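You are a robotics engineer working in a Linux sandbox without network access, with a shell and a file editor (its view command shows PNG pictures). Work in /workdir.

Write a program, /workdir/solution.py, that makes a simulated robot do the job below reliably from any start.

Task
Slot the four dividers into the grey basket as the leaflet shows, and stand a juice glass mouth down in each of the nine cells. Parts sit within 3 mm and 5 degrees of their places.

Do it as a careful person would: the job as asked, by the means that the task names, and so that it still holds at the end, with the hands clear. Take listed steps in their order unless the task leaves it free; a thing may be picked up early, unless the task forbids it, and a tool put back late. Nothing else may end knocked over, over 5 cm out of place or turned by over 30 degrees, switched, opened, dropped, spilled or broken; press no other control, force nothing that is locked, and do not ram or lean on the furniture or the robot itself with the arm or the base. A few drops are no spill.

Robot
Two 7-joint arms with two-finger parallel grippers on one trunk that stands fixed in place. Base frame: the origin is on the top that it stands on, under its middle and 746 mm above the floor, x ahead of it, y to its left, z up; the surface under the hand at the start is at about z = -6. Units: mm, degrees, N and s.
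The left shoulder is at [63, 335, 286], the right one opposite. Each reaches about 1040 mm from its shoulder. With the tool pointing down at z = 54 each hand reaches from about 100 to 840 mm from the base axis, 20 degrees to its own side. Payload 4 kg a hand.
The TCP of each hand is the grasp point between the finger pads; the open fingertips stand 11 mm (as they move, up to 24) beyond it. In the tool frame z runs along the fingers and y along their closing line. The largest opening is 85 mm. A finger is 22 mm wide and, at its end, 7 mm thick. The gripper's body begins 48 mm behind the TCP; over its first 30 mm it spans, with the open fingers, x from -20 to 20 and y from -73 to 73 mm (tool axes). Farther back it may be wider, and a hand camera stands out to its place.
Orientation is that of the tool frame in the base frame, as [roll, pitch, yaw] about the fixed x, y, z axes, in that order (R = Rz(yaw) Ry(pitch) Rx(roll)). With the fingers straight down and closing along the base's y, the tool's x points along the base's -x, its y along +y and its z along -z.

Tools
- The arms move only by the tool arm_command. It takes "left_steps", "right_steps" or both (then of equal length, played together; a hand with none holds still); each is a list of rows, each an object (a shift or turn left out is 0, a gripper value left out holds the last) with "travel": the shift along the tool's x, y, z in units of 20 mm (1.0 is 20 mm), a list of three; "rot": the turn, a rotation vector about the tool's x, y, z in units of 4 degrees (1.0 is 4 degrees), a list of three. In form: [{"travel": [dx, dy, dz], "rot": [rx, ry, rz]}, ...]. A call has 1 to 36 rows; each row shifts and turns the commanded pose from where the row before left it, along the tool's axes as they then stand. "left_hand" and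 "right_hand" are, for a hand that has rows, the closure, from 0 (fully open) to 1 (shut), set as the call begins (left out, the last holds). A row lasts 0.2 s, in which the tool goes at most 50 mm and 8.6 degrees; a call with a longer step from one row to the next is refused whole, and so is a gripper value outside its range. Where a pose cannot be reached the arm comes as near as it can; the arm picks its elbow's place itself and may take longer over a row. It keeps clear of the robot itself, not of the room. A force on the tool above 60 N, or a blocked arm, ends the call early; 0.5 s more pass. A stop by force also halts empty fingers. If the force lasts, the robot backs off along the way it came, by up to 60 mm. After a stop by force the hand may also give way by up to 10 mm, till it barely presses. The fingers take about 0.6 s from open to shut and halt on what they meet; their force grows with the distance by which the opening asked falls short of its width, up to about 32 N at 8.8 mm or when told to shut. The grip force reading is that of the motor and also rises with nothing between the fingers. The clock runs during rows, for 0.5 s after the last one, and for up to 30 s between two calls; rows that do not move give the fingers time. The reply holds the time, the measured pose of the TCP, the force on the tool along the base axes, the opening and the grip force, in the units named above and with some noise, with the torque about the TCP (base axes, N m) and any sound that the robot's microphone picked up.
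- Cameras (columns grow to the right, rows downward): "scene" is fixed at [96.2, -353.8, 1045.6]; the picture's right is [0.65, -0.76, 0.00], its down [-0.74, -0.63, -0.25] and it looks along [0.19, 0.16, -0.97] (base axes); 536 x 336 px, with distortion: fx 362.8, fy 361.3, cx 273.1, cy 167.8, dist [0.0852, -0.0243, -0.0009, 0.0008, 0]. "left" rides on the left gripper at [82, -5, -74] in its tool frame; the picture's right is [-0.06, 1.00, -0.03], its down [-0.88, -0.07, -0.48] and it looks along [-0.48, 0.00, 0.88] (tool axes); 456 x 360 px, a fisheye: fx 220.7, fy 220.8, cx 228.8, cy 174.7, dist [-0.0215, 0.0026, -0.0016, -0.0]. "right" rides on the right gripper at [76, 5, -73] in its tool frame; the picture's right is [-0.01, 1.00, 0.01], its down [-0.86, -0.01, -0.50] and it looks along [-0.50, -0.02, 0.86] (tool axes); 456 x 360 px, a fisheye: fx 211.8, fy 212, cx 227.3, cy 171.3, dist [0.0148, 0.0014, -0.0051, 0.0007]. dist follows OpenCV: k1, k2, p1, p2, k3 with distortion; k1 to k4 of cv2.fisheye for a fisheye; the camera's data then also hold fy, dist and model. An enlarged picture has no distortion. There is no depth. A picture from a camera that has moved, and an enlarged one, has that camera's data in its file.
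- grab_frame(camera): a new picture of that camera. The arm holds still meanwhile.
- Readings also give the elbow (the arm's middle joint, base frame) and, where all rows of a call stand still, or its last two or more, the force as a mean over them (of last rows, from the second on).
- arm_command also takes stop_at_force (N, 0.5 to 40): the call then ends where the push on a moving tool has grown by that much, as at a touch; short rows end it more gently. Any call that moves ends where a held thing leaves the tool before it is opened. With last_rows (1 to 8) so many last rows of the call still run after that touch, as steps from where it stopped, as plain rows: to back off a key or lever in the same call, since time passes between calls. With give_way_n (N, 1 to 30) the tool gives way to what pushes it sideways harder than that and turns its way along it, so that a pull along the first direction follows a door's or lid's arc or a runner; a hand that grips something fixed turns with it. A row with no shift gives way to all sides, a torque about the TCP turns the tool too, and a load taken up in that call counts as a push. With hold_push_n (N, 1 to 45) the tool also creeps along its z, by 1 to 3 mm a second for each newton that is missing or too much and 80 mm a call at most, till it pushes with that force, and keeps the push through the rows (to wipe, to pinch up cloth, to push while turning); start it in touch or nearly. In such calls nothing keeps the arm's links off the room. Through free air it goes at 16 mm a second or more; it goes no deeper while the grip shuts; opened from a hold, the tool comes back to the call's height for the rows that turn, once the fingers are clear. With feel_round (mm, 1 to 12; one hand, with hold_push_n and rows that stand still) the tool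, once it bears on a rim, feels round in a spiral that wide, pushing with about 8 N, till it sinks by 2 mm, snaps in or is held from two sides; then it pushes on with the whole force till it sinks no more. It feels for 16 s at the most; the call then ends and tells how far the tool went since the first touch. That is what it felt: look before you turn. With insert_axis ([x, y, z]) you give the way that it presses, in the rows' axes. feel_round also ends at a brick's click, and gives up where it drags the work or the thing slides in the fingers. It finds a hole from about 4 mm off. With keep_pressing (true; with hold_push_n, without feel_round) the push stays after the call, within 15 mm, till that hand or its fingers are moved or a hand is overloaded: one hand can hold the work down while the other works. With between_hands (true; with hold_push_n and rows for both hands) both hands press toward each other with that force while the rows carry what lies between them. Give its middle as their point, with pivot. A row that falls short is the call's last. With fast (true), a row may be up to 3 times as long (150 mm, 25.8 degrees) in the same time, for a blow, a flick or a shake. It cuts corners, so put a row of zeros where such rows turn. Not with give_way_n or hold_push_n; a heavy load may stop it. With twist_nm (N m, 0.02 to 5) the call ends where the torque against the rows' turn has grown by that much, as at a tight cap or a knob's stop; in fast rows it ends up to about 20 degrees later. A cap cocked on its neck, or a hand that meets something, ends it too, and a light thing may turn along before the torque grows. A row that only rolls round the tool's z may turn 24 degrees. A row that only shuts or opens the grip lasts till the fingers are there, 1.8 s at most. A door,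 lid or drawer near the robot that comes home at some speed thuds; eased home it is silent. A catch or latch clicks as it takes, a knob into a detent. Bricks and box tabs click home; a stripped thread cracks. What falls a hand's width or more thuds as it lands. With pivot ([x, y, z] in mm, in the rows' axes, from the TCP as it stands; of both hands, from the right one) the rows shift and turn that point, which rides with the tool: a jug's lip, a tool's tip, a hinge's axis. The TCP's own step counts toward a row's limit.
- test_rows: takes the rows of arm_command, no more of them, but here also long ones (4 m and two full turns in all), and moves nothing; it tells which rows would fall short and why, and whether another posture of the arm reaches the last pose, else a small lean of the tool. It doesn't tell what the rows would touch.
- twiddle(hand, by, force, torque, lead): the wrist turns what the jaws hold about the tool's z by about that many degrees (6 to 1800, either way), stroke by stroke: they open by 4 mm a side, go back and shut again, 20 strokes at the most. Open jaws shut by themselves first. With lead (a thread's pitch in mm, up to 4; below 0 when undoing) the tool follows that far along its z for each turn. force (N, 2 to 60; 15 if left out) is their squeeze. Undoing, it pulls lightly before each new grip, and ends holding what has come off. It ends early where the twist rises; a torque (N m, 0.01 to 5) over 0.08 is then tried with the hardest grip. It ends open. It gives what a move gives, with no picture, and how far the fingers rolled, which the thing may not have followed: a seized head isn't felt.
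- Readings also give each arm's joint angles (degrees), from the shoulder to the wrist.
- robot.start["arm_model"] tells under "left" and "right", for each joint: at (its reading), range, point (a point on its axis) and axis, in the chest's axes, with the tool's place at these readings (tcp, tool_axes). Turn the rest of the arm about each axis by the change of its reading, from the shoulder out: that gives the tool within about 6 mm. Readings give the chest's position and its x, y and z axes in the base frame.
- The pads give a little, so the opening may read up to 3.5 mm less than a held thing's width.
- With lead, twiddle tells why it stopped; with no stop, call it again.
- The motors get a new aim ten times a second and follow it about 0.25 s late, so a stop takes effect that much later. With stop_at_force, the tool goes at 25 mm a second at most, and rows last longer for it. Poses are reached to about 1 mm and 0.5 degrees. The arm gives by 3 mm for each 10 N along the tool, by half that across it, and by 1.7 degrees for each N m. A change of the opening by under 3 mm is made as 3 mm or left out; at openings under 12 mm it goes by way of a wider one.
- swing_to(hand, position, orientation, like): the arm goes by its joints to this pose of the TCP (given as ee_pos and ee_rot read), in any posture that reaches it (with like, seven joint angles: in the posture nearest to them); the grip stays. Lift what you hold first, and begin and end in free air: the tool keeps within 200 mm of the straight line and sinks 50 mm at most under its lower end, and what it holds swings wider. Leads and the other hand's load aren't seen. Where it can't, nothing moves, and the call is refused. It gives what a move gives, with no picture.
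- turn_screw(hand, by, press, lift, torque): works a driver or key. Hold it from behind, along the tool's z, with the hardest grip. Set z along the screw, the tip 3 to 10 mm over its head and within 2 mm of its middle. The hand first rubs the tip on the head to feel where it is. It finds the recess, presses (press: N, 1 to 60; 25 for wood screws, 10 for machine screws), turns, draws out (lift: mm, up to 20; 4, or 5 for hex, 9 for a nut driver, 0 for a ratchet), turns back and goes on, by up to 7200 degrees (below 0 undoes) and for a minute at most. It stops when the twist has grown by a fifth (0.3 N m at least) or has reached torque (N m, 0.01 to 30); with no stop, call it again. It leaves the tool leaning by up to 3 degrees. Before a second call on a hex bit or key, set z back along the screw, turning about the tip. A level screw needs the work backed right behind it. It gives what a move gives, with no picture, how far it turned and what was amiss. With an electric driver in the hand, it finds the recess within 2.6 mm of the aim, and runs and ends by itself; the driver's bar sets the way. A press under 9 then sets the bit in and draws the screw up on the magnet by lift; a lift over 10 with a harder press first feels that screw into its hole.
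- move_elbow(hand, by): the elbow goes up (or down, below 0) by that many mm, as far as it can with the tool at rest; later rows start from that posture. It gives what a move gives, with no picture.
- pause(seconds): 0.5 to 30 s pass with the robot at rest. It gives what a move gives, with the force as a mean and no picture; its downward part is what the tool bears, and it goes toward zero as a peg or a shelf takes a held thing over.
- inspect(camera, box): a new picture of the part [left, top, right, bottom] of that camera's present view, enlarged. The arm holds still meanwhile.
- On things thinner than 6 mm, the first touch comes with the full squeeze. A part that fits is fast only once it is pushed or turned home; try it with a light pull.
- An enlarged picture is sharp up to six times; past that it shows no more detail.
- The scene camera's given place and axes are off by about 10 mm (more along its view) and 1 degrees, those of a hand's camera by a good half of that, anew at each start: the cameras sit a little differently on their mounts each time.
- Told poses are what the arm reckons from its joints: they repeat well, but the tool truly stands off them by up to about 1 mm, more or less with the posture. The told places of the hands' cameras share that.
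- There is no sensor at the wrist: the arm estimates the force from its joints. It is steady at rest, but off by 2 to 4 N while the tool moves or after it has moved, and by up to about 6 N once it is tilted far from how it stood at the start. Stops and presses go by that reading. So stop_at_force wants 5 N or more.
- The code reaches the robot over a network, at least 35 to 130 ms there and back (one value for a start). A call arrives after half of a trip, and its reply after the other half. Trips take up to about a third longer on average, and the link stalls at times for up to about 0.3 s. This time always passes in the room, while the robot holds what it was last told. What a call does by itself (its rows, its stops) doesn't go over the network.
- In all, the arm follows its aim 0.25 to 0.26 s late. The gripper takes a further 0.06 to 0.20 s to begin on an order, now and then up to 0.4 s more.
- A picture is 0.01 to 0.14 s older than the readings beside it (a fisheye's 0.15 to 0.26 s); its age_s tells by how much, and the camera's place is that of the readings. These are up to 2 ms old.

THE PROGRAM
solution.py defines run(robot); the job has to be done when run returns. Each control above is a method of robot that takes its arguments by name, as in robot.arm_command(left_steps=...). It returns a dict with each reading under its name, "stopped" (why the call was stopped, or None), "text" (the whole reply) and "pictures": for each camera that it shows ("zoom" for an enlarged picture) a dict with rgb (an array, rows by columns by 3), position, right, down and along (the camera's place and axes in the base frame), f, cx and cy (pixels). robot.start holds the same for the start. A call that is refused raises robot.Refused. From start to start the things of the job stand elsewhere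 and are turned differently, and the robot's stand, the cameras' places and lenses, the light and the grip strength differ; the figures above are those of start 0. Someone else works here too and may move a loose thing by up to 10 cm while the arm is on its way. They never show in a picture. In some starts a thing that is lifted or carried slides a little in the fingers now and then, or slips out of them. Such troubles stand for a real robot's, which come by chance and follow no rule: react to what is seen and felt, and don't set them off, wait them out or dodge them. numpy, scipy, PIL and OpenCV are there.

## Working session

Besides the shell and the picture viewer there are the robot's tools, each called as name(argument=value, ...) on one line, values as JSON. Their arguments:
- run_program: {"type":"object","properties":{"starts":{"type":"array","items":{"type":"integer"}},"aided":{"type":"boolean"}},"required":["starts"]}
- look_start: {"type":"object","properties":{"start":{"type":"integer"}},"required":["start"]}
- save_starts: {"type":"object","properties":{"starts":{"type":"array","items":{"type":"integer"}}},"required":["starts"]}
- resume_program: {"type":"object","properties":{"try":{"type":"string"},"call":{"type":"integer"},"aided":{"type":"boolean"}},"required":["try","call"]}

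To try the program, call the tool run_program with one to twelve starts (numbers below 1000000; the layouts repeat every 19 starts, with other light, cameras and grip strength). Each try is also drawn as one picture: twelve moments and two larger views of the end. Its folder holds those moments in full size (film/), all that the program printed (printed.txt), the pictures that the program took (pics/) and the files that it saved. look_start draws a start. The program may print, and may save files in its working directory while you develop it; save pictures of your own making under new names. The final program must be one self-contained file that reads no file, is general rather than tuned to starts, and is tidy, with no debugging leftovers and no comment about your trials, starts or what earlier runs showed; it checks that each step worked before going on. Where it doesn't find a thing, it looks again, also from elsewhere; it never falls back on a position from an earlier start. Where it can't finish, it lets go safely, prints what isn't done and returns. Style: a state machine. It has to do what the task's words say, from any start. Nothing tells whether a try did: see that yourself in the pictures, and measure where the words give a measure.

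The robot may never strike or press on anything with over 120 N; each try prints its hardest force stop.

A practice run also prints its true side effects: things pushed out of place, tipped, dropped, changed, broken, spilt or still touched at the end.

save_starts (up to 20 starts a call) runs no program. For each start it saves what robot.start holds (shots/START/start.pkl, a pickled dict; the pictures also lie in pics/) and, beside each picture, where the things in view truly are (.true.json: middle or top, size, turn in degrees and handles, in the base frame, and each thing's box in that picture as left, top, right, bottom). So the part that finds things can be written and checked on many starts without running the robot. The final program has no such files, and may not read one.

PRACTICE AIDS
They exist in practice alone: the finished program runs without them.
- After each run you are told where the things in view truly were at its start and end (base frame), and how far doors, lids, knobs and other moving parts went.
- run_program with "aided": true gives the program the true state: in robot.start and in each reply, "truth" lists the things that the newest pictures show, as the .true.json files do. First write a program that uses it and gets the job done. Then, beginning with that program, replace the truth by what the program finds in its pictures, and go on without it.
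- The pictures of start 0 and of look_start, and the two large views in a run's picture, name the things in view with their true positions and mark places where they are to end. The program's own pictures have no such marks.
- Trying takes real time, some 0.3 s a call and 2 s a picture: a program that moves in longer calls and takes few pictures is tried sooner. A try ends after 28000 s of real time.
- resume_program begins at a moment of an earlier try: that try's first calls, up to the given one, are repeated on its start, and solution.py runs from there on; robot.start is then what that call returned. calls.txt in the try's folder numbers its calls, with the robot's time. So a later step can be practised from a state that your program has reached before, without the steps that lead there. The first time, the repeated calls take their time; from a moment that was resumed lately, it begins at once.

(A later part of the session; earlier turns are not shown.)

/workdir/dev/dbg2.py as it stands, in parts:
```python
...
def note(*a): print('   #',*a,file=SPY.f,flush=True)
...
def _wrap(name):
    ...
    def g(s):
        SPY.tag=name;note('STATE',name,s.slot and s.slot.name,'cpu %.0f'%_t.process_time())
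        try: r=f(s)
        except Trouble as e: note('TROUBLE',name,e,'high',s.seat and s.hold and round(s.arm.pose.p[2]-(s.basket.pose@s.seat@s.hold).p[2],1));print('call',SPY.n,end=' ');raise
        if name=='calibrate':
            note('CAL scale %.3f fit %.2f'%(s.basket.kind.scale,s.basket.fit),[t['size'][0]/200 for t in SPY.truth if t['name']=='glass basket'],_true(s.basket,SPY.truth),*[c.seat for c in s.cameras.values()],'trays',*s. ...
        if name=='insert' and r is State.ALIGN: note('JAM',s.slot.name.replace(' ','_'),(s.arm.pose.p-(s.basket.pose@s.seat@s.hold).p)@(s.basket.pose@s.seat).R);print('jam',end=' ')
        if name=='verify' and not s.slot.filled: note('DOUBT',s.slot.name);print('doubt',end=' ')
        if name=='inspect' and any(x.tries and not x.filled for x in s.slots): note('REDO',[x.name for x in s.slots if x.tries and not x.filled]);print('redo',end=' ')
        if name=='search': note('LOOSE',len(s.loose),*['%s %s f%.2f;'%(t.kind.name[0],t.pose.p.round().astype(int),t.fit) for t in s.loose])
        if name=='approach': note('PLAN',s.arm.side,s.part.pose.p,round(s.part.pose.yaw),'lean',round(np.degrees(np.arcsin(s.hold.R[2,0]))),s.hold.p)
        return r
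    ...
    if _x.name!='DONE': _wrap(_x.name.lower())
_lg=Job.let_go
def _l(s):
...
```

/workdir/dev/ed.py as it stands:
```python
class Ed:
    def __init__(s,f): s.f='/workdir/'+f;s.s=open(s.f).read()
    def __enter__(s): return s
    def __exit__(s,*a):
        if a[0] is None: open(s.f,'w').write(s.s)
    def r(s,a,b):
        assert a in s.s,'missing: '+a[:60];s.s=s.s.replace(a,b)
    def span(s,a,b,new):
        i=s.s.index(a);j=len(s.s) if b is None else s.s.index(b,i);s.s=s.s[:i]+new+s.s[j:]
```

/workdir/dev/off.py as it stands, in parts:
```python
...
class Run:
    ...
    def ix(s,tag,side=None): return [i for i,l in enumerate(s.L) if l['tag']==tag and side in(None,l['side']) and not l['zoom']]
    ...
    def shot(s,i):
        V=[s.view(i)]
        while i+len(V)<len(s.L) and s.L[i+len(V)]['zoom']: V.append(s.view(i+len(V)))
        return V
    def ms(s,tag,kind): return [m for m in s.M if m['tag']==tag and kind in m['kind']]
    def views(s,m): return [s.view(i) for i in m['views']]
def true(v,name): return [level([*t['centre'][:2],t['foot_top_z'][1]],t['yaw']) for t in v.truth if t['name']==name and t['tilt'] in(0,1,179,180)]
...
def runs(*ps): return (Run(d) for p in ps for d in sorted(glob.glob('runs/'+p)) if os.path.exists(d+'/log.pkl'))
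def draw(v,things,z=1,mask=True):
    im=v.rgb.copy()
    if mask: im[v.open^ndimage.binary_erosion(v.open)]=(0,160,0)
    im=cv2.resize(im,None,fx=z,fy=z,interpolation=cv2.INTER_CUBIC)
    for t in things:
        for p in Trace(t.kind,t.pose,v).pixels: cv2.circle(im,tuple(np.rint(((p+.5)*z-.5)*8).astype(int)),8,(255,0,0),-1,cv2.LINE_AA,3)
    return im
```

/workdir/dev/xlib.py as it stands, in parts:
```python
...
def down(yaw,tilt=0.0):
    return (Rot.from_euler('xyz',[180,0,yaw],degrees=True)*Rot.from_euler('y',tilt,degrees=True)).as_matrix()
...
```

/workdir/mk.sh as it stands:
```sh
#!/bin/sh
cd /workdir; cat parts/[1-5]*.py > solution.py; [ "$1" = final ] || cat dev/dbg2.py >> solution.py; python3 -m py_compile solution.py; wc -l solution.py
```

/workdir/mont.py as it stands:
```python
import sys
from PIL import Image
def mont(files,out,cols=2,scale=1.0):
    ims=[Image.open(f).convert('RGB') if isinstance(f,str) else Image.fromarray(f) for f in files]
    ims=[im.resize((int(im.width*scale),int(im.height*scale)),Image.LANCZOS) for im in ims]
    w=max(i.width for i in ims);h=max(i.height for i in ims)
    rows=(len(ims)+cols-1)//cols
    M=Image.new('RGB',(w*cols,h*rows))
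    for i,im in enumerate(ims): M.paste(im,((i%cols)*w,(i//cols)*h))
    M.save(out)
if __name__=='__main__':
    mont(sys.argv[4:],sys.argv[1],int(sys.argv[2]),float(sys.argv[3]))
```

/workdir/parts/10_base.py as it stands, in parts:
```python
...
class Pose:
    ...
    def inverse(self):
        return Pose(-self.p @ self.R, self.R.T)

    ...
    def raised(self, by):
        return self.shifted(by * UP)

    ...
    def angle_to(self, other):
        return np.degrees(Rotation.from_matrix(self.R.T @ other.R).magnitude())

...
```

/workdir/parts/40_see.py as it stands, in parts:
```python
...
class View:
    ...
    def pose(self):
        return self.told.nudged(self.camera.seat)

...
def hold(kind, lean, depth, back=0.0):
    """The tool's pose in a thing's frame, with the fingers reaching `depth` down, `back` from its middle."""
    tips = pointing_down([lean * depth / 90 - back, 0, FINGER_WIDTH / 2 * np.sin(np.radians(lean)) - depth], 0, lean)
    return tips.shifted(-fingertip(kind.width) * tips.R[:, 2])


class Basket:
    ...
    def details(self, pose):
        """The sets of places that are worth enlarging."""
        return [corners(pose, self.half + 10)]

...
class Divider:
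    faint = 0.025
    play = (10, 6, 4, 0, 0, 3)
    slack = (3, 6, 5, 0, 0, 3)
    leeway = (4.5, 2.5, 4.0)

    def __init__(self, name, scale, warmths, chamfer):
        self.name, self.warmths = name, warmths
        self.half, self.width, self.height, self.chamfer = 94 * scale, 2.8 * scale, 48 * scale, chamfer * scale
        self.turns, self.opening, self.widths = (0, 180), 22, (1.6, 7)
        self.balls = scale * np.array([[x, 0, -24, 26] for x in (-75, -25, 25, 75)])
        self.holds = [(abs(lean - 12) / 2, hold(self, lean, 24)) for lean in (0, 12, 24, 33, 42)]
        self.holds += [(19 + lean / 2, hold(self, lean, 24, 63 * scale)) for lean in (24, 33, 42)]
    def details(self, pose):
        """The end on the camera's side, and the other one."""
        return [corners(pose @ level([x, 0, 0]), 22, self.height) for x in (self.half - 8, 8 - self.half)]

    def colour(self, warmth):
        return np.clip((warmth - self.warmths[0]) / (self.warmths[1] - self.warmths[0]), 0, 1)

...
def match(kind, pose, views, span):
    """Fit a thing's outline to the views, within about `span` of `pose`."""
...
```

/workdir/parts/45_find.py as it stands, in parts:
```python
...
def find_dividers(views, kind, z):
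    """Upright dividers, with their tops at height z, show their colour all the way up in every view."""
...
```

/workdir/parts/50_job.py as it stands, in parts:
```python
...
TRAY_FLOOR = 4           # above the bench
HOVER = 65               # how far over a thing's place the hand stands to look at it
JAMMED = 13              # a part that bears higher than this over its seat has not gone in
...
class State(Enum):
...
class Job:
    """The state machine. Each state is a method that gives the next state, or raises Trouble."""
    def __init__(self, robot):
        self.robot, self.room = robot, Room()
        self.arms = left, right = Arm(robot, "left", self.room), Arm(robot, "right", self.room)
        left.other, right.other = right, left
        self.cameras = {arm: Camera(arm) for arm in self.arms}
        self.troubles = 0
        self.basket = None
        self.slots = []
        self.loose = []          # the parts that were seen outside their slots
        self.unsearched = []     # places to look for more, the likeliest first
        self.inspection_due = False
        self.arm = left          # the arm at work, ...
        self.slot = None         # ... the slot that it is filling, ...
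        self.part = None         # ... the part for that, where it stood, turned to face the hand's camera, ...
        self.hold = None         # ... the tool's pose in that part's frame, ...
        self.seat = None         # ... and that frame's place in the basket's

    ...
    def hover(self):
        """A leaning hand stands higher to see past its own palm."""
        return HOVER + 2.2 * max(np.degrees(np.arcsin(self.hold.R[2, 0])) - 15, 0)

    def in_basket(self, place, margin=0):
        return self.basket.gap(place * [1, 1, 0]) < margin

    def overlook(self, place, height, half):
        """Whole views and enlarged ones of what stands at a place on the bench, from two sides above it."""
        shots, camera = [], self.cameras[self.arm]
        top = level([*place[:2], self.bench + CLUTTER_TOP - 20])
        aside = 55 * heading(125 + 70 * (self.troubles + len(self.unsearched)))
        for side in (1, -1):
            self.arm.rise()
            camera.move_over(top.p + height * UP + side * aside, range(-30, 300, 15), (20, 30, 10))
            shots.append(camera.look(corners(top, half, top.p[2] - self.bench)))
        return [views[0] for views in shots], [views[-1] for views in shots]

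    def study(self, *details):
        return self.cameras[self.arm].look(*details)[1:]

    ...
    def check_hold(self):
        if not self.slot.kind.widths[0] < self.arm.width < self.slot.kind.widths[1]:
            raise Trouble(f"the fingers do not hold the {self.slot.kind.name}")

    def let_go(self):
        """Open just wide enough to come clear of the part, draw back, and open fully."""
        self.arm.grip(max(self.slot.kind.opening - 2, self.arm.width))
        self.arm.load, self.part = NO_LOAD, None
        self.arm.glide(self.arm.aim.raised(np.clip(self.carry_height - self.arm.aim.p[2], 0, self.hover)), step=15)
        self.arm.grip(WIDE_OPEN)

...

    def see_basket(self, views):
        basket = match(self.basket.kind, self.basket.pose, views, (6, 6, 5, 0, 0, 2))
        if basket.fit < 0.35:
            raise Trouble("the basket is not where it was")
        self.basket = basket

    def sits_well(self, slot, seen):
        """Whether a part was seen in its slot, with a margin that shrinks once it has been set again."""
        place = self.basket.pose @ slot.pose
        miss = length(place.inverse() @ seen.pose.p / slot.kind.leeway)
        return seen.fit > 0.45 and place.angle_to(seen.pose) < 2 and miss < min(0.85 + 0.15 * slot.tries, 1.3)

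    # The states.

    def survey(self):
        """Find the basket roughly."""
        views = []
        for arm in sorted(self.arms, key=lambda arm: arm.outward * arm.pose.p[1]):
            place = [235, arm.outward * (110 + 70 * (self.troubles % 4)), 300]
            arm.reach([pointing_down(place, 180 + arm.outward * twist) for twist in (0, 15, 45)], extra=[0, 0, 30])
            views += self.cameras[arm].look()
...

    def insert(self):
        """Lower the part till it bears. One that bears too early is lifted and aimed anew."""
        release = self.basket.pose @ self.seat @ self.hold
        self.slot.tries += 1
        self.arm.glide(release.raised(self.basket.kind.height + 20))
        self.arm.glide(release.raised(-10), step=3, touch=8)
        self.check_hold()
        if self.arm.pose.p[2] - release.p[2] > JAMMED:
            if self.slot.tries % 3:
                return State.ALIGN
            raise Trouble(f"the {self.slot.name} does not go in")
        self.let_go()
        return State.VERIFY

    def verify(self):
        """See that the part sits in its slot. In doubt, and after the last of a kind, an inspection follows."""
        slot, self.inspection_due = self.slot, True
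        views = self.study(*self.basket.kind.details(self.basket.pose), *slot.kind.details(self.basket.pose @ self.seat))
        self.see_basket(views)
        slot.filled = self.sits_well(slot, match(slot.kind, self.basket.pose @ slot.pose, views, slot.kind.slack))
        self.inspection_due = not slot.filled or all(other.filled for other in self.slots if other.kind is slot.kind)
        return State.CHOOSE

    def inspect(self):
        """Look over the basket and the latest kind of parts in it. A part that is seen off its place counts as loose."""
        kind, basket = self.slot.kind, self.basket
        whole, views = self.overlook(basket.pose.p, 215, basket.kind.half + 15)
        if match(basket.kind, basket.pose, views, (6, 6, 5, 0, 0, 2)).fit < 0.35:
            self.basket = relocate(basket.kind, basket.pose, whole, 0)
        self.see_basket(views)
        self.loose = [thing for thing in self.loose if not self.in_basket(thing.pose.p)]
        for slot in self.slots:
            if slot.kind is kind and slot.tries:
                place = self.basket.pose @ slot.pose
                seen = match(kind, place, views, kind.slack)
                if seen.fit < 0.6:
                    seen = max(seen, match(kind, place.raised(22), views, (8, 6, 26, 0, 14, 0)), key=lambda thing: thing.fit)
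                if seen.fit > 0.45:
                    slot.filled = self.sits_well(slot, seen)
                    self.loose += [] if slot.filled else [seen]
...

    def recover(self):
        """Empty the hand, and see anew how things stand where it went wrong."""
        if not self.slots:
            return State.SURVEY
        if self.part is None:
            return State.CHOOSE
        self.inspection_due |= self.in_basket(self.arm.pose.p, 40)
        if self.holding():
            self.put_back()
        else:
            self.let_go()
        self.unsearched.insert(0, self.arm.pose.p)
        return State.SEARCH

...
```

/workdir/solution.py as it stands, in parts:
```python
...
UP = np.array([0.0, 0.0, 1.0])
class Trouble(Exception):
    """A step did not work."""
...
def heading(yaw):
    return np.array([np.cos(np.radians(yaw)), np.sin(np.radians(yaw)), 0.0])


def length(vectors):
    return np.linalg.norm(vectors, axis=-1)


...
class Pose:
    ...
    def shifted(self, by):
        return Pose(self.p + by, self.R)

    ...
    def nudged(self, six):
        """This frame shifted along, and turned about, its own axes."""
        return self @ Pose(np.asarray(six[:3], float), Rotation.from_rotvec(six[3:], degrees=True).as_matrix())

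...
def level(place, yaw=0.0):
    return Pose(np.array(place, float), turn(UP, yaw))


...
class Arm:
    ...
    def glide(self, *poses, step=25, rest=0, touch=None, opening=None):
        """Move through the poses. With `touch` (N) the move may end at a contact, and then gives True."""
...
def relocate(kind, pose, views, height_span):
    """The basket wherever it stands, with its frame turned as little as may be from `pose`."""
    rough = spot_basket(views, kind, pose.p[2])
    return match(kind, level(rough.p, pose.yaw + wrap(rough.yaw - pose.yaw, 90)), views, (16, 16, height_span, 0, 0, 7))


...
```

View /workdir/v.png

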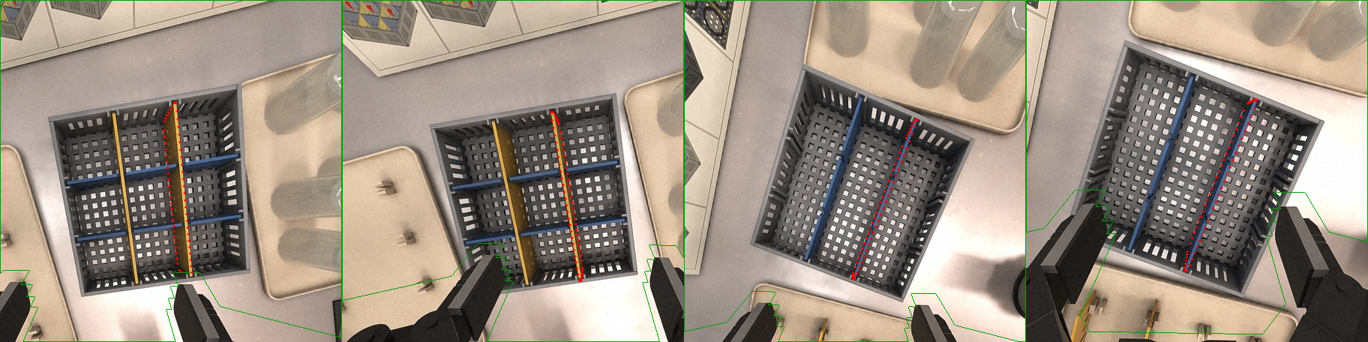

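```bash
cd /workdir && cat > dev/i2.py <<'EOF'
from off import *
def both(kind,P,V):
    a=match(kind,P,V,(1.5,6,5,0,0,3));b=match(kind,P.raised(22),V,(float(sys.argv[1]),5,26,0,14,0));return '%d/%d z%.0f/%.0f p%.0f'%(a.fit*100,b.fit*100,a.pose.p[2]-P.p[2],b.pose.p[2]-P.p[2],P.angle_to(b.pose))
for r in runs(*sys.argv[2:]):
    print(r.name,'V',*[both(r.K[m['kind']],m['pose'],[v for v in r.views(m) if not v.fisheye][1:]) for m in r.ms('verify','divider')],sep=' | ')
    done=set();o=[]
    for m in r.ms('inspect','basket'):
        kind=r.slots[m['slot'] if m['slot'] is not None else 3].kind
        if m['views'][0] in done or 'juice' in kind.name and '010' not in r.name or len(o)>3: continue
        if '010' in r.name: kind=r.slots[3].kind
        done.add(m['views'][0]);V=[v for v in r.views(m) if not v.fisheye];k=r.K['basket'];B=match(k,m['pose'],V,(6,6,5,0,0,2)).pose
        for v in V: v.told=B@match(k,B,[v],(4,4,4,0,0,1)).pose.inverse()@v.told
        o+=[both(kind,B@s.pose,V) for s in r.slots[:(m['slot'] if m['slot'] is not None else 3)+1] if s.kind is kind]
    print('       I',*o,sep=' | ')
EOF
python3 dev/i2.py 8 '010_start22' '012_start2[12]' & python3 dev/i2.py 8 '012_start2[478]' 012_start36 > /tmp/a1; wait; cat /tmp/a1
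```

```text
010_22 | V | 76/76 z1/0 p1 | 82/84 z1/1 p1 | 43/92 z4/29 p10 | 37/97 z-1/41 p16
       I | 35/57 z4/25 p10 | 44/86 z5/26 p10 | 22/51 z7/29 p11 | 34/73 z5/30 p11
012_21 | V | 100/90 z1/7 p1 | 100/90 z1/9 p3 | 100/100 z-1/-1 p0 | 100/100 z-1/-1 p0 | 100/76 z-1/6 p2 | 100/75 z-1/8 p2
       I | 95/96 z1/1 p0 | 94/94 z1/1 p0 | 48/58 z2/3 p0 | 52/55 z2/3 p0
012_22 | V | 73/78 z1/-1 p4 | 83/85 z1/-0 p4 | 69/71 z-1/-1 p0 | 72/85 z-1/-6 p4
       I | 81/77 z2/2 p0 | 80/86 z1/2 p0 | 74/76 z-0/2 p1 | 87/82 z-1/-1 p1
012_24 | V | 95/70 z1/3 p3 | 100/100 z1/0 p3 | 73/53 z-1/0 p2 | 78/62 z-1/6 p2
       I | 90/90 z2/1 p1 | 93/93 z2/2 p1 | 87/87 z-2/-2 p0 | 82/82 z-1/-1 p1
012_27 | V | 100/87 z1/15 p6 | 100/89 z1/9 p3 | 100/74 z1/6 p1 | 100/94 z-1/11 p1 | 100/87 z-1/8 p1
       I | 91/92 z2/2 p0 | 86/88 z2/2 p0 | 88/87 z1/1 p1 | 0/0 z0/22 p0
012_28 | V | 77/54 z1/4 p2 | 86/60 z1/2 p1 | 67/73 z-1/-4 p2 | 75/53 z-1/0 p3
       I | 93/92 z0/0 p0 | 0/0 z0/22 p0 | 90/91 z1/1 p0 | 89/88 z1/1 p0
012_36 | V | 76/78 z1/1 p2 | 82/86 z1/-1 p2 | 77/79 z-1/-1 p0 | 82/86 z-1/-2 p2
       I | 90/93 z1/1 p0 | 87/88 z1/1 p0 | 64/69 z1/2 p0 | 69/80 z2/2 p0
```

```bash
cd /workdir && PYTHONPATH=dev python3 - <<'EOF'
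from ed import Ed
with Ed('parts/40_see.py') as e:
    e.r("slack = (3, 6, 5, 0, 0, 3)\n    leeway = (4.5, 2.5, 4.0)","slack = (1.5, 6, 5, 0, 0, 3)\n    leeway = (np.inf, 2.8, 4.5)")
with Ed('parts/50_job.py') as e:
    e.span('        """A leaning hand','    def in_basket','''        """A leaning hand stands higher over a divider, to see the far end past its own palm."""
        lean = np.degrees(np.arcsin(self.hold.R[2, 0]))
        return HOVER + (2.2 * max(lean - 15, 0) if isinstance(self.slot.kind, Divider) else 0)

''')
    e.r("""        aside = 55 * heading(125 + 70 * (self.troubles + len(self.unsearched)))
""","""        aside = 65 * heading(self.basket.pose.yaw + next(self.bearings))
""")
    e.r("        self.inspection_due = False\n        self.arm = left","        self.bearings = itertools.cycle((135, 45, 120, 60, 150, 30))\n        self.inspection_due = False\n        self.arm = left")
    e.span("    def see_basket(","    # The states.",'''    def lower(self, release):
        """Sink till the part bears; gives whether that is at its seat."""
        self.arm.glide(self.arm.aim.raised(release.p[2] - 10 - self.arm.aim.p[2]), step=2, touch=7)
        self.check_hold()
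        return self.arm.pose.p[2] - release.p[2] < JAMMED

    def jiggle(self):
        """Work a part that bears on an edge to and fro, and a little way down."""
        start, along = self.arm.aim, heading(self.arm.aim.yaw)
        self.arm.glide(*(start.shifted(swing * along - 0.7 * k * UP)
                         for k, swing in enumerate((0, -2, 2, -3.5, 3.5, 0), 1)), step=1.5)

    def track_basket(self, views):
        """The basket as the views show it; it counts as shifted only where that fits clearly better."""
        kind, pose = self.basket.kind, self.basket.pose
        return max((match(kind, pose, views, span) for span in ((2, 2, 1.5, 0, 0, 0.4), (7, 7, 3, 0, 0, 3))),
                   key=lambda seen: seen.fit - 0.03 * length(seen.pose.p - pose.p))

    def see_basket(self, views):
        basket = self.track_basket(views)
        if basket.fit < 0.35:
            raise Trouble("the basket is not where it was")
        self.basket = basket

    def judge(self, slot, views):
        """The part in a slot, seated or perched, or None. If it is seen, note whether it sits well."""
        kind, place = slot.kind, self.basket.pose @ slot.pose
        seated = match(kind, place, views, kind.slack)
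        perched = match(kind, place.raised(22), views, (8, 5, 26, 0, 14, 0))
        seen = perched if perched.fit > seated.fit + 0.17 else seated
        if seen.fit < 0.45:
            return None
        miss = length((place.inverse() @ seen.pose.p) / kind.leeway)
        slot.filled = place.angle_to(seen.pose) < 2 and miss < min(0.9 + 0.1 * slot.tries, 1.3)
        return seen

''')
    e.span("    def insert(","    def recover(",'''    def insert(self):
        """Lower the part into its slot."""
        release = self.basket.pose @ self.seat @ self.hold
        self.slot.tries += 1
        self.arm.glide(release.raised(self.basket.kind.height + 20))
        if not self.lower(release):
            self.jiggle()
            if not self.lower(release):
                raise Trouble(f"the {self.slot.name} does not go in")
        self.let_go()
        return State.VERIFY

    def verify(self):
        """See that the part sits in its slot. In doubt, and after the last of a kind, an inspection follows."""
        slot, self.inspection_due = self.slot, True
        views = self.study(*self.basket.kind.details(self.basket.pose), *slot.kind.details(self.basket.pose @ self.seat))
        self.see_basket(views)
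        self.judge(slot, views[1:])
        self.inspection_due = not slot.filled or all(other.filled for other in self.slots if other.kind is slot.kind)
        return State.CHOOSE

    def inspect(self):
        """Look over the basket and the latest kind of parts in it. A part that is seen off its place counts as loose."""
        whole, views = self.overlook(self.basket.pose.p, 215, self.basket.kind.half + 15)
        if self.track_basket(views).fit < 0.35:
            self.basket = relocate(self.basket.kind, self.basket.pose, whole, 0)
        self.see_basket(views)
        for view in views:
            view.told = self.basket.pose @ self.track_basket([view]).pose.inverse() @ view.told
        self.loose = [thing for thing in self.loose if not self.in_basket(thing.pose.p)]
        for slot in self.slots:
            if slot.kind is self.slot.kind and slot.tries:
                seen = self.judge(slot, views)
                if seen and not slot.filled:
                    self.loose.append(seen)
        self.inspection_due = False
        return State.CHOOSE

''')
with Ed('dev/dbg2.py') as e:
    e.span("        if name=='insert' and r is","        if name=='verify'","        if name=='align' and INJECT: x,p=INJECT.pop(0);s.hold=level([x,0,0]).nudged([0,0,-12,0,p,0]).nudged([0,0,12,0,0,0])@s.hold;note('INJECT',x,p)\n")
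    e.r("_lg=Job.let_go","""INJECT=[]
_lo=Job.lower
def _l2(s,rel):
    ok=_lo(s,rel)
    if not ok: note('JAM',s.slot.name.replace(' ','_'),(s.arm.pose.p-rel.p)@(s.basket.pose@s.seat).R);print('jam',end=' ')
    return ok
Job.lower=_l2
_lg=Job.let_go""")
EOF
./mk.sh; cat >> solution.py <<'EOF'
INJECT=[(2.5,0),(-2.5,2),(2.5,-2),(-3.2,0)]
_lf=leaflet
def leaflet(s): return _lf(s)[:4]
EOF
```

```text
1426 solution.py
```

run_program(starts=[25,26,29], aided=true)

```text
start 25: the program ran to its end; ended at 887 s after 454 calls; force stops 0; side effects: none; picture: runs/013_start25/film.png
truly, at the start (base frame, mm): glass basket middle [341.0, -65.0, 18.0], turned -105.0 degrees; long divider middle [382.0, 189.0, 19.0], turned -101.0 degrees; long divider middle [463.0, 187.0, 19.0], turned 91.0 degrees; cross divider middle [316.0, 192.0, 19.0], turned -92.0 degrees; cross divider middle [250.0, 195.0, 19.0], turned 88.0 degrees; juice glass middle [434.0, -277.0, 35.0], turned -33.0 degrees; juice glass middle [455.0, -334.0, 35.0], turned -138.0 degrees; juice glass middle [467.0, -443.0, 35.0], turned -36.0 degrees; juice glass middle [336.0, -267.0, 35.0], turned 7.0 degrees; juice glass middle [363.0, -342.0, 35.0], turned -115.0 degrees; juice glass middle [386.0, -424.0, 35.0], turned -15.0 degrees; juice glass middle [256.0, -283.0, 35.0], turned -113.0 degrees; juice glass middle [274.0, -380.0, 35.0], turned 148.0 degrees; juice glass middle [287.0, -470.0, 35.0], turned -48.0 degrees; divider tray middle [349.0, 191.0, 2.0], turned -92.0 degrees; draining tray middle [371.0, -357.0, -1.0], turned -82.0 degrees
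truly, at the end (base frame, mm): glass basket middle [341.0, -68.0, 18.0], turned -106.0 degrees; long divider middle [312.0, -60.0, 21.0], turned -105.0 degrees; long divider middle [370.0, -76.0, 21.0], turned 75.0 degrees; cross divider middle [333.0, -96.0, 21.0], turned 164.0 degrees; cross divider middle [348.0, -39.0, 21.0], turned -16.0 degrees; juice glass middle [434.0, -277.0, 35.0], turned -33.0 degrees; juice glass middle [455.0, -334.0, 35.0], turned -138.0 degrees; juice glass middle [467.0, -443.0, 35.0], turned -36.0 degrees; juice glass middle [336.0, -267.0, 35.0], turned 7.0 degrees; juice glass middle [363.0, -342.0, 35.0], turned -115.0 degrees; juice glass middle [386.0, -424.0, 35.0], turned -15.0 degrees; juice glass middle [256.0, -283.0, 35.0], turned -113.0 degrees; juice glass middle [274.0, -380.0, 35.0], turned 148.0 degrees; juice glass middle [287.0, -470.0, 35.0], turned -48.0 degrees; draining tray middle [371.0, -357.0, -1.0], turned -82.0 degrees; divider tray middle [349.0, 191.0, 2.0], turned -92.0 degrees
jam jam call 189 insert: the far long divider does not go in
redo jam jam call 235 insert: the far long divider does not go in
redo jam jam call 286 insert: the far long divider does not go in
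redo jam jam Done: all dividers and glasses are in their places.

start 26: the program ran to its end; ended at 889 s after 444 calls; force stops 0; side effects: none; picture: runs/013_start26/film.png
truly, at the start (base frame, mm): glass basket middle [312.0, -30.0, 22.0], turned -61.0 degrees; long divider middle [216.0, 223.0, 23.0], turned 104.0 degrees; long divider middle [285.0, 240.0, 23.0], turned 104.0 degrees; cross divider middle [368.0, 262.0, 23.0], turned 126.0 degrees; cross divider middle [422.0, 274.0, 23.0], turned 104.0 degrees; juice glass middle [428.0, -220.0, 39.0], turned -5.0 degrees; juice glass middle [443.0, -300.0, 39.0], turned 73.0 degrees; juice glass middle [443.0, -383.0, 39.0], turned 34.0 degrees; juice glass middle [314.0, -257.0, 39.0], turned -23.0 degrees; juice glass middle [314.0, -340.0, 39.0], turned 7.0 degrees; juice glass middle [337.0, -418.0, 39.0], turned 133.0 degrees; juice glass middle [237.0, -265.0, 39.0], turned -179.0 degrees; juice glass middle [223.0, -327.0, 39.0], turned 81.0 degrees; juice glass middle [227.0, -417.0, 39.0], turned 39.0 degrees; glass basket leaflet middle [624.0, -1.0, 128.0], turned -86.0 degrees; draining tray middle [334.0, -321.0, 1.0], turned -84.0 degrees
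truly, at the end (base frame, mm): glass basket middle [314.0, -32.0, 22.0], turned -61.0 degrees; long divider middle [286.0, -47.0, 25.0], turned 119.0 degrees; long divider middle [342.0, -16.0, 25.0], turned 119.0 degrees; cross divider middle [299.0, -4.0, 25.0], turned 29.0 degrees; cross divider middle [330.0, -60.0, 25.0], turned 28.0 degrees; juice glass middle [428.0, -220.0, 39.0], turned -5.0 degrees; juice glass middle [443.0, -300.0, 39.0], turned 73.0 degrees; juice glass middle [443.0, -383.0, 39.0], turned 34.0 degrees; juice glass middle [314.0, -257.0, 39.0], turned -23.0 degrees; juice glass middle [314.0, -340.0, 39.0], turned 7.0 degrees; juice glass middle [337.0, -418.0, 39.0], turned 133.0 degrees; juice glass middle [237.0, -265.0, 39.0], turned -179.0 degrees; juice glass middle [223.0, -327.0, 39.0], turned 81.0 degrees; juice glass middle [227.0, -417.0, 39.0], turned 39.0 degrees; draining tray middle [334.0, -321.0, 1.0], turned -84.0 degrees; divider tray middle [316.0, 248.0, 5.0], turned -76.0 degrees
jam jam call 135 insert: the far long divider does not go in
redo jam jam call 180 insert: the far long divider does not go in
redo jam jam call 226 insert: the far long divider does not go in
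redo jam jam call 271 insert: the far long divider does not go in
redo Done: all dividers and glasses are in their places.

start 29: the program ran to its end; ended at 1015 s after 511 calls; force stops 0; side effects: none; picture: runs/013_start29/film.png
truly, at the start (base frame, mm): glass basket middle [249.0, -20.0, 26.0], turned -84.0 degrees; long divider middle [187.0, 286.0, 27.0], turned 94.0 degrees; long divider middle [407.0, 294.0, 27.0], turned 92.0 degrees; cross divider middle [338.0, 291.0, 27.0], turned 92.0 degrees; cross divider middle [278.0, 287.0, 27.0], turned -66.0 degrees; juice glass middle [388.0, -195.0, 42.0], turned -144.0 degrees; juice glass middle [383.0, -277.0, 42.0], turned 13.0 degrees; juice glass middle [414.0, -349.0, 42.0], turned 180.0 degrees; juice glass middle [292.0, -197.0, 42.0], turned -35.0 degrees; juice glass middle [319.0, -284.0, 42.0], turned 168.0 degrees; juice glass middle [334.0, -361.0, 42.0], turned 103.0 degrees; juice glass middle [199.0, -214.0, 42.0], turned 84.0 degrees; juice glass middle [237.0, -283.0, 42.0], turned -26.0 degrees; juice glass middle [251.0, -357.0, 42.0], turned -54.0 degrees; glass basket leaflet middle [601.0, 36.0, 128.0], turned -86.0 degrees; divider tray middle [303.0, 290.0, 9.0], turned -88.0 degrees
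truly, at the end (base frame, mm): glass basket middle [249.0, -23.0, 26.0], turned -84.0 degrees; long divider middle [218.0, -27.0, 29.0], turned 96.0 degrees; long divider middle [280.0, -20.0, 29.0], turned -84.0 degrees; cross divider middle [252.0, -55.0, 29.0], turned 6.0 degrees; cross divider middle [245.0, 8.0, 29.0], turned -174.0 degrees; juice glass middle [388.0, -195.0, 42.0], turned -144.0 degrees; juice glass middle [383.0, -277.0, 42.0], turned 13.0 degrees; juice glass middle [414.0, -349.0, 42.0], turned 180.0 degrees; juice glass middle [292.0, -197.0, 42.0], turned -35.0 degrees; juice glass middle [319.0, -284.0, 42.0], turned 168.0 degrees; juice glass middle [334.0, -361.0, 42.0], turned 103.0 degrees; juice glass middle [199.0, -214.0, 42.0], turned 84.0 degrees; juice glass middle [237.0, -283.0, 42.0], turned -26.0 degrees; juice glass middle [251.0, -357.0, 42.0], turned -54.0 degrees; draining tray middle [306.0, -277.0, 5.0], turned -80.0 degrees; glass basket leaflet middle [601.0, 36.0, 128.0], turned -86.0 degrees
jam jam jam call 152 insert: the near long divider does not go in
redo jam jam call 230 insert: the near long divider does not go in
redo jam jam call 310 insert: the near long divider does not go in
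redo Done: all dividers and glasses are in their places.
```

```bash
cd /workdir && for s in 25 26 29; do echo == $s; grep -E "# (INJECT|JAM|SEAT)" runs/013_start$s/trace.txt | sed 's/ *# //;s/[a-z]*_\([a-z]*\)_divider/\1/' | tr -s ' ' | tr '\n' ' ' | sed 's/INJECT/\nINJECT/g'; echo; done; grep -A8 INJECT runs/013_start26/trace.txt | grep arm_c | cut -c1-140 | head -10
```

```text
== 25

INJECT 2.5 0 JAM long [-1. 0.1 38.7] JAM long [-1.3 -0.1 25.2] 
INJECT -2.5 2 JAM long [ 0.7 -0. 43.6] JAM long [ 1.7 0.2 24.4] 
INJECT 2.5 -2 JAM long [-0.2 -0.2 45.1] JAM long [-2.7 0.2 25.8] 
INJECT -3.2 0 JAM long [ 0.6 -0.7 46.3] SEAT long [-0.2 -0.6 3.7] SEAT long [ 0.5 -0.2 1.4] JAM cross [ 0.4 -0.7 20.5] SEAT cross [-0.6 -0.3 1.1] SEAT cross [-0.2 -0.3 -1.4] 
== 26

INJECT 2.5 0 JAM long [-2.7 0.4 34. ] JAM long [-2.6 0.4 31.2] 
INJECT -2.5 2 JAM long [ 1.1 0.2 23.7] JAM long [ 0.7 0.5 23.5] 
INJECT 2.5 -2 JAM long [-1.1 0.2 23.9] JAM long [-0.5 -0.3 23.5] 
INJECT -3.2 0 JAM long [ 0.4 -0.5 48.1] JAM long [ 2.1 -0.3 30.4] SEAT long [0.1 0.1 0.9] SEAT long [-0.4 0.3 -0.1] SEAT cross [ 0. 0.3 -0.7] SEAT cross [-0. 0.6 0.2] 
== 29

INJECT 2.5 0 JAM long [-0.7 0.5 46.1] SEAT long [-0.3 0.5 1. ] 
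INJECT -2.5 2 JAM long [ 0.4 -0.3 43.9] JAM long [ 0.2 -0.1 42.6] 
INJECT 2.5 -2 JAM long [-0.3 -0.1 41.4] JAM long [-0.2 0.6 31.2] 
INJECT -3.2 0 JAM long [ 0.3 0.2 46.4] JAM long [-0.3 0.3 45.1] SEAT long [0.3 0.4 0.2] SEAT cross [ 0.1 0.1 -1.8] SEAT cross [-0.2 0.6 -4.1] 
132 arm_c left t 318.8 [340.  -14.5 124.1] [-179.9  -23.8  118.9] F [-0.9  0.8  1.5] w 2.7 T [-37 -13   4]
133 arm_c left t 324.1 [340.8 -17.   83.7] [-179.9  -23.8  118.9] F [-1.9  1.   0.6] w 2.7 T [-30 -23   0] stopped in row 23 (left hand): th
134 arm_c left t 328.3 [340.7 -16.9  80.9] [180.  -24.2 119. ] F [-0.8  1.8  3.7] w 2.7 T [ -3 -10   3]
135 arm_c left t 329.5 [340.7 -16.9  80.9] [180.  -24.1 119. ] F [-0.3  0.7  2.2] w 2.7 T [-3 -5  5] stopped in row 3 (left hand): the force
177 arm_c left t 402.5 [342.1 -18.2 127.4] [179.9 -22.3 118.9] F [-0.4  1.6  1.3] w 2.7 T [-39  -1  12]
178 arm_c left t 409.0 [341.3 -16.7  75.7] [179.9 -22.  119. ] F [-1.6  0.5  2.6] w 2.7 T [-25 -31  15] stopped in row 29 (left hand): the f
179 arm_c left t 413.2 [341.2 -16.3  75.4] [179.9 -22.1 119. ] F [-2.8  3.5 10.8] w 2.7 T [-13 -21   0]
180 arm_c left t 414.5 [341.2 -17.2  75.5] [-180.   -22.2  118.9] F [-1.8  1.3  2.8] w 2.7 T [-38 -33  -4] stopped in row 3 (left hand): the
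223 arm_c left t 490.2 [340.2 -13.5 125.6] [180.  -25.9 119.1] F [-0.9 -0.2  1.3] w 2.7 T [-12 -14   9]
224 arm_c left t 496.5 [340.4 -14.8  74.4] [180.  -26.1 119. ] F [-0.7 -0.5  3.5] w 2.7 T [-24 -10  11] stopped in row 28 (left hand): the f
```

```bash
cd /workdir && PYTHONPATH=dev python3 - <<'EOF'
from ed import Ed
with Ed('parts/50_job.py') as e:
    e.span("    def lower(","    def track_basket(","")
    e.span("    def insert(","    def verify(",'''    def insert(self):
        """Lower the part till it bears. A divider has little play at its ends, and is worked past the rim."""
        kind, release = self.slot.kind, self.basket.pose @ self.seat @ self.hold
        self.slot.tries += 1
        self.arm.glide(release.raised(self.basket.kind.height + 20))
        if isinstance(kind, Divider):
            rim = release.raised(kind.height)
            jiggle = [rim.shifted(swing * heading(rim.yaw) + height * UP)
                      for height, swing in zip(np.arange(7, -8, -0.75), itertools.cycle((2.2, -2.2)))]
            self.arm.glide(rim.raised(8), *jiggle, rim.raised(-8), step=2, touch=15)
        self.arm.glide(release.raised(-10), step=2.5, touch=8)
        self.check_hold()
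        if self.arm.pose.p[2] - release.p[2] > JAMMED:
            raise Trouble(f"the {self.slot.name} does not go in")
        self.let_go()
        return State.VERIFY

''')
with Ed('dev/dbg2.py') as e:
    e.span("_lo=Job.lower","_lg=Job.let_go","")
    e.r("if name=='inspect' and any(x.tries and not x.filled for x in s.slots)","if name=='inspect' and any(s.in_basket(t.pose.p) for t in s.loose)")
EOF
./mk.sh; cat >> solution.py <<'EOF'
INJECT=[(2.2,0),(-2.2,0),(2,-2),(-2,2)]
_lf=leaflet
def leaflet(s): return _lf(s)[:4]
EXTRA=lambda j:j.robot.inspect(camera='left',box=[200,330,230,355])
EOF
```

```text
1413 solution.py
```

run_program(starts=[25,26,29], aided=true)

```text
start 25: the program ran to its end; ended at 645 s after 309 calls; force stops 0; side effects: none; picture: runs/014_start25/film.png
truly, at the start (base frame, mm): glass basket middle [341.0, -65.0, 18.0], turned -105.0 degrees; long divider middle [382.0, 189.0, 19.0], turned -101.0 degrees; long divider middle [463.0, 187.0, 19.0], turned 91.0 degrees; cross divider middle [316.0, 192.0, 19.0], turned -92.0 degrees; cross divider middle [250.0, 195.0, 19.0], turned 88.0 degrees; juice glass middle [434.0, -277.0, 35.0], turned -33.0 degrees; juice glass middle [455.0, -334.0, 35.0], turned -138.0 degrees; juice glass middle [467.0, -443.0, 35.0], turned -36.0 degrees; juice glass middle [336.0, -267.0, 35.0], turned 7.0 degrees; juice glass middle [363.0, -342.0, 35.0], turned -115.0 degrees; juice glass middle [386.0, -424.0, 35.0], turned -15.0 degrees; juice glass middle [256.0, -283.0, 35.0], turned -113.0 degrees; juice glass middle [274.0, -380.0, 35.0], turned 148.0 degrees; juice glass middle [287.0, -470.0, 35.0], turned -48.0 degrees; divider tray middle [349.0, 191.0,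 2.0], turned -92.0 degrees; draining tray middle [371.0, -357.0, -1.0], turned -82.0 degrees
truly, at the end (base frame, mm): glass basket middle [342.0, -67.0, 18.0], turned -104.0 degrees; long divider middle [313.0, -59.0, 21.0], turned -104.0 degrees; long divider middle [371.0, -74.0, 21.0], turned 76.0 degrees; cross divider middle [335.0, -96.0, 21.0], turned 166.0 degrees; cross divider middle [349.0, -38.0, 21.0], turned -14.0 degrees; juice glass middle [434.0, -277.0, 35.0], turned -33.0 degrees; juice glass middle [455.0, -334.0, 35.0], turned -138.0 degrees; juice glass middle [467.0, -443.0, 35.0], turned -36.0 degrees; juice glass middle [336.0, -267.0, 35.0], turned 7.0 degrees; juice glass middle [363.0, -342.0, 35.0], turned -115.0 degrees; juice glass middle [386.0, -424.0, 35.0], turned -15.0 degrees; juice glass middle [256.0, -283.0, 35.0], turned -113.0 degrees; juice glass middle [274.0, -380.0, 35.0], turned 148.0 degrees; juice glass middle [287.0, -470.0, 35.0], turned -48.0 degrees; draining tray middle [371.0, -357.0, -1.0], turned -82.0 degrees; divider tray middle [349.0, 191.0, 2.0], turned -92.0 degrees
call 244 insert: the left cross divider does not go in
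Done: all dividers and glasses are in their places.

start 26: the program ran to its end; ended at 830 s after 397 calls; force stops 0; side effects: none; picture: runs/014_start26/film.png
truly, at the start (base frame, mm): glass basket middle [312.0, -30.0, 22.0], turned -61.0 degrees; long divider middle [216.0, 223.0, 23.0], turned 104.0 degrees; long divider middle [285.0, 240.0, 23.0], turned 104.0 degrees; cross divider middle [368.0, 262.0, 23.0], turned 126.0 degrees; cross divider middle [422.0, 274.0, 23.0], turned 104.0 degrees; juice glass middle [428.0, -220.0, 39.0], turned -5.0 degrees; juice glass middle [443.0, -300.0, 39.0], turned 73.0 degrees; juice glass middle [443.0, -383.0, 39.0], turned 34.0 degrees; juice glass middle [314.0, -257.0, 39.0], turned -23.0 degrees; juice glass middle [314.0, -340.0, 39.0], turned 7.0 degrees; juice glass middle [337.0, -418.0, 39.0], turned 133.0 degrees; juice glass middle [237.0, -265.0, 39.0], turned -179.0 degrees; juice glass middle [223.0, -327.0, 39.0], turned 81.0 degrees; juice glass middle [227.0, -417.0, 39.0], turned 39.0 degrees; glass basket leaflet middle [624.0, -1.0, 128.0], turned -86.0 degrees; draining tray middle [334.0, -321.0, 1.0], turned -84.0 degrees
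truly, at the end (base frame, mm): glass basket middle [312.0, -32.0, 22.0], turned -61.0 degrees; long divider middle [285.0, -48.0, 25.0], turned 119.0 degrees; long divider middle [341.0, -16.0, 25.0], turned 119.0 degrees; cross divider middle [297.0, -4.0, 25.0], turned 29.0 degrees; cross divider middle [328.0, -60.0, 25.0], turned 30.0 degrees; juice glass middle [428.0, -220.0, 39.0], turned -5.0 degrees; juice glass middle [443.0, -300.0, 39.0], turned 73.0 degrees; juice glass middle [443.0, -383.0, 39.0], turned 34.0 degrees; juice glass middle [314.0, -257.0, 39.0], turned -23.0 degrees; juice glass middle [314.0, -340.0, 39.0], turned 7.0 degrees; juice glass middle [337.0, -418.0, 39.0], turned 133.0 degrees; juice glass middle [237.0, -265.0, 39.0], turned -179.0 degrees; juice glass middle [223.0, -327.0, 39.0], turned 81.0 degrees; juice glass middle [227.0, -417.0, 39.0], turned 39.0 degrees; divider tray middle [318.0, 249.0, 5.0], turned -76.0 degrees; draining tray middle [334.0, -321.0, 1.0], turned -84.0 degrees
call 207 insert: the right cross divider does not go in
call 257 insert: the right cross divider does not go in
Done: all dividers and glasses are in their places.

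start 29: the program ran to its end; ended at 831 s after 405 calls; force stops 0; side effects: none; picture: runs/014_start29/film.png
truly, at the start (base frame, mm): glass basket middle [249.0, -20.0, 26.0], turned -84.0 degrees; long divider middle [187.0, 286.0, 27.0], turned 94.0 degrees; long divider middle [407.0, 294.0, 27.0], turned 92.0 degrees; cross divider middle [338.0, 291.0, 27.0], turned 92.0 degrees; cross divider middle [278.0, 287.0, 27.0], turned -66.0 degrees; juice glass middle [388.0, -195.0, 42.0], turned -144.0 degrees; juice glass middle [383.0, -277.0, 42.0], turned 13.0 degrees; juice glass middle [414.0, -349.0, 42.0], turned 180.0 degrees; juice glass middle [292.0, -197.0, 42.0], turned -35.0 degrees; juice glass middle [319.0, -284.0, 42.0], turned 168.0 degrees; juice glass middle [334.0, -361.0, 42.0], turned 103.0 degrees; juice glass middle [199.0, -214.0, 42.0], turned 84.0 degrees; juice glass middle [237.0, -283.0, 42.0], turned -26.0 degrees; juice glass middle [251.0, -357.0, 42.0], turned -54.0 degrees; glass basket leaflet middle [601.0, 36.0, 128.0], turned -86.0 degrees; divider tray middle [303.0, 290.0, 9.0], turned -88.0 degrees
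truly, at the end (base frame, mm): glass basket middle [249.0, -23.0, 26.0], turned -84.0 degrees; long divider middle [218.0, -27.0, 29.0], turned 96.0 degrees; long divider middle [280.0, -20.0, 29.0], turned -83.0 degrees; cross divider middle [338.0, 296.0, 27.0], turned 92.0 degrees; cross divider middle [281.0, 282.0, 27.0], turned -66.0 degrees; juice glass middle [388.0, -195.0, 42.0], turned -144.0 degrees; juice glass middle [383.0, -277.0, 42.0], turned 13.0 degrees; juice glass middle [414.0, -349.0, 42.0], turned 180.0 degrees; juice glass middle [292.0, -197.0, 42.0], turned -35.0 degrees; juice glass middle [319.0, -284.0, 42.0], turned 168.0 degrees; juice glass middle [334.0, -361.0, 42.0], turned 103.0 degrees; juice glass middle [199.0, -214.0, 42.0], turned 84.0 degrees; juice glass middle [237.0, -283.0, 42.0], turned -26.0 degrees; juice glass middle [251.0, -357.0, 42.0], turned -54.0 degrees; divider tray middle [303.0, 290.0, 9.0], turned -88.0 degrees; draining tray middle [306.0, -277.0, 5.0], turned -80.0 degrees
call 270 insert: the right cross divider does not go in
call 316 insert: the right cross divider does not go in
Not done: right cross divider, left cross divider
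```

```bash
cd /workdir && for s in 25 26 29; do echo == $s; grep -E "# (INJECT|TROUBLE|SEAT|MATCH verify <genexpr>)" runs/014_start$s/trace.txt | sed 's/ *# //;s/[a-z]*_\([a-z]*\)_divider/\1/;s/MATCH verify <genexpr> basket//;s/fit.*//' | tr -s ' ' | tr '\n' ' ' | sed 's/INJECT/\nINJECT/g'; echo; done; grep -A5 INJECT runs/014_start26/trace.txt | grep arm_c | cut -c1-140 | head -6
```

```text
== 25

INJECT 2.2 0 SEAT long [-0.3 -0.1 3.1]  d [0.2 1.2 0. ] [0. 0. 0.3]   d [ 0.2 1.2 -0. ] [0. 0. 0.3]  
INJECT -2.2 0 SEAT long [-1.8 0.1 2.4]  d [ 0.3 -2.4 0. ] [0. 0. 0.3]   d [ 0.3 -2.4 0. ] [0. 0. 0.3]  
INJECT 2 -2 SEAT cross [ 0. -0.5 2.6]  d [ 1.6 -0.3 0.3] [0. 0. 0.3]   d [ 1.6 -0.3 0.3] [0. 0. 0.3]  
INJECT -2 2 TROUBLE insert the left cross divider does not go in high 29.3 SEAT cross [-0.4 0.2 -0.1]  d [-0. 0.3 0.3] [0. 0. 0.1]   d [-0. 0.2 0.3] [0. 0. 0.1]  
== 26

INJECT 2.2 0 SEAT long [-0.7 0.1 -1.4]  d [-0. 0.4 0.1] [0. 0. 0.]   d [-0. 0.4 0.1] [0. 0. 0.]  
INJECT -2.2 0 SEAT long [-0.9 0.4 3.4]  d [-0.1 -2.1 -0.4] [0. 0. 0.3]   d [-0.1 -2.1 -0.4] [0. 0. 0.3]  
INJECT 2 -2 TROUBLE insert the right cross divider does not go in high 31.8 
INJECT -2 2 TROUBLE insert the right cross divider does not go in high 26.0 SEAT cross [-0.6 0.2 0.6]  d [-0.6 0. 0.4] [ 0. 0. -0.1]   d [-0.5 0.1 0.3] [ 0. 0. -0.1]  SEAT cross [0.4 0.6 1.3]  d [-0. -0.2 -0. ] [0. 0. 0.]   d [-0. -0.2 -0. ] [0. 0. 0.]  
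== 29

INJECT 2.2 0 SEAT long [-0.9 0.4 0.5]  d [-0.3 -0.7 -0.2] [0. 0. 0.]   d [-0.3 -0.7 -0.2] [0. 0. 0.]  
INJECT -2.2 0 SEAT long [-0.6 0.4 5.1]  d [-0.1 -1.5 -0.2] [0. 0. 0.3]   d [-0.1 -1.5 -0.2] [0. 0. 0.3]  
INJECT 2 -2 TROUBLE insert the right cross divider does not go in high 27.9 
INJECT -2 2 TROUBLE insert the right cross divider does not go in high 24.8 
131 arm_c left t 311.2 [340.6 -14.5 127.2] [179.7 -23.9 118.9] F [-1.  -0.7  1.7] w 2.7 T [ -5 -27   9]
132 arm_c left t 319.1 [339.4 -13.2 103.5] [179.7 -23.9 118.9] F [-0.7  0.6  1. ] w 2.7 T [-25  -4   3]
133 arm_c left t 326.7 [340.5 -15.5  95.9] [179.7 -23.7 118.8] F [-0.4 -0.3  1.1] w 2.7 T [-37 -31   6]
134 arm_c left t 331.5 [340.4 -15.2  51.3] [179.7 -23.9 118.9] F [-1.4  2.2  3.7] w 2.7 T [-49 -27  15] stopped in row 21 (left hand): the f
164 arm_c left t 370.4 [287.3 -49.9 131.9] [-179.9  -33.2  119.2] F [-3.5  2.6  0.3] w 2.7 T [-53 -41 -11]
165 arm_c left t 378.2 [286.1 -48.8 106.6] [-179.9  -33.2  119.1] F [-1.1  0.1  1.1] w 3.1 T [-20 -14  -1]
```

```bash
cd /workdir && grep "LOOSE" runs/014_start29/trace.txt | sed 's/j \[[^;]*;//g' | tr -s ' ' | cut -c1-170 | head -7; cat > dev/f2.py <<'EOF'
# f2.py run : fits of the true loose things in every search
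from off import *
for r in runs(*sys.argv[2:]):
    I=r.ix('search');out=[]
    for a,b in list(zip(I[::2],I[1::2]))[:5]:
        V=[r.shot(a)[-1],r.shot(b)[-1]];B=true(V[0],'glass basket');z0=r.M[0]['basket'].p[2]-54*r.scale+TRAY_FLOOR;o=[];TH=[]
        for n in 'long divider','cross divider':
            k=r.K[n];F=find_dividers(V,k,z0+k.height)
            for p in true(V[0],n):
                th=match(k,level([*p.p[:2],z0+k.height],p.yaw),V,[3,3,0,0,0,1])
                if th.shown>1 and length(p.p-r.M[0]['basket'].p)>100: o.append('%s %d/%.1f%s'%(n[0],th.fit*100,th.shown,'' if any(length(f.pose.p-p.p)<8 for f in F) else ' MISS'));TH.append(th)
        if o: print(r.name,a,*o)
        if 'MISS' in ''.join(o): out+=[draw(v,[]) for v in V]+[np.uint8(np.dstack([k.colour(V[0].warmth)*255]*3))]
    if sys.argv[1]=='1': mont(out[:6],'v.png',3,1)
EOF
python3 dev/f2.py 1 014_start29
```

```text
 # LOOSE 0
 # LOOSE 2 l [186 285 50] f0.65; l [408 294 50] f0.54;
 # LOOSE 0
 # LOOSE 0
 # LOOSE 0
 # LOOSE 0
 # LOOSE 0
014_29 26 l 69/1.9 l 53/1.8 c 19/2.0 MISS c 30/2.0 MISS
014_29 58 c 18/1.7 MISS c 23/2.0 MISS
014_29 62 c 16/1.7 MISS c 10/1.6 MISS
```

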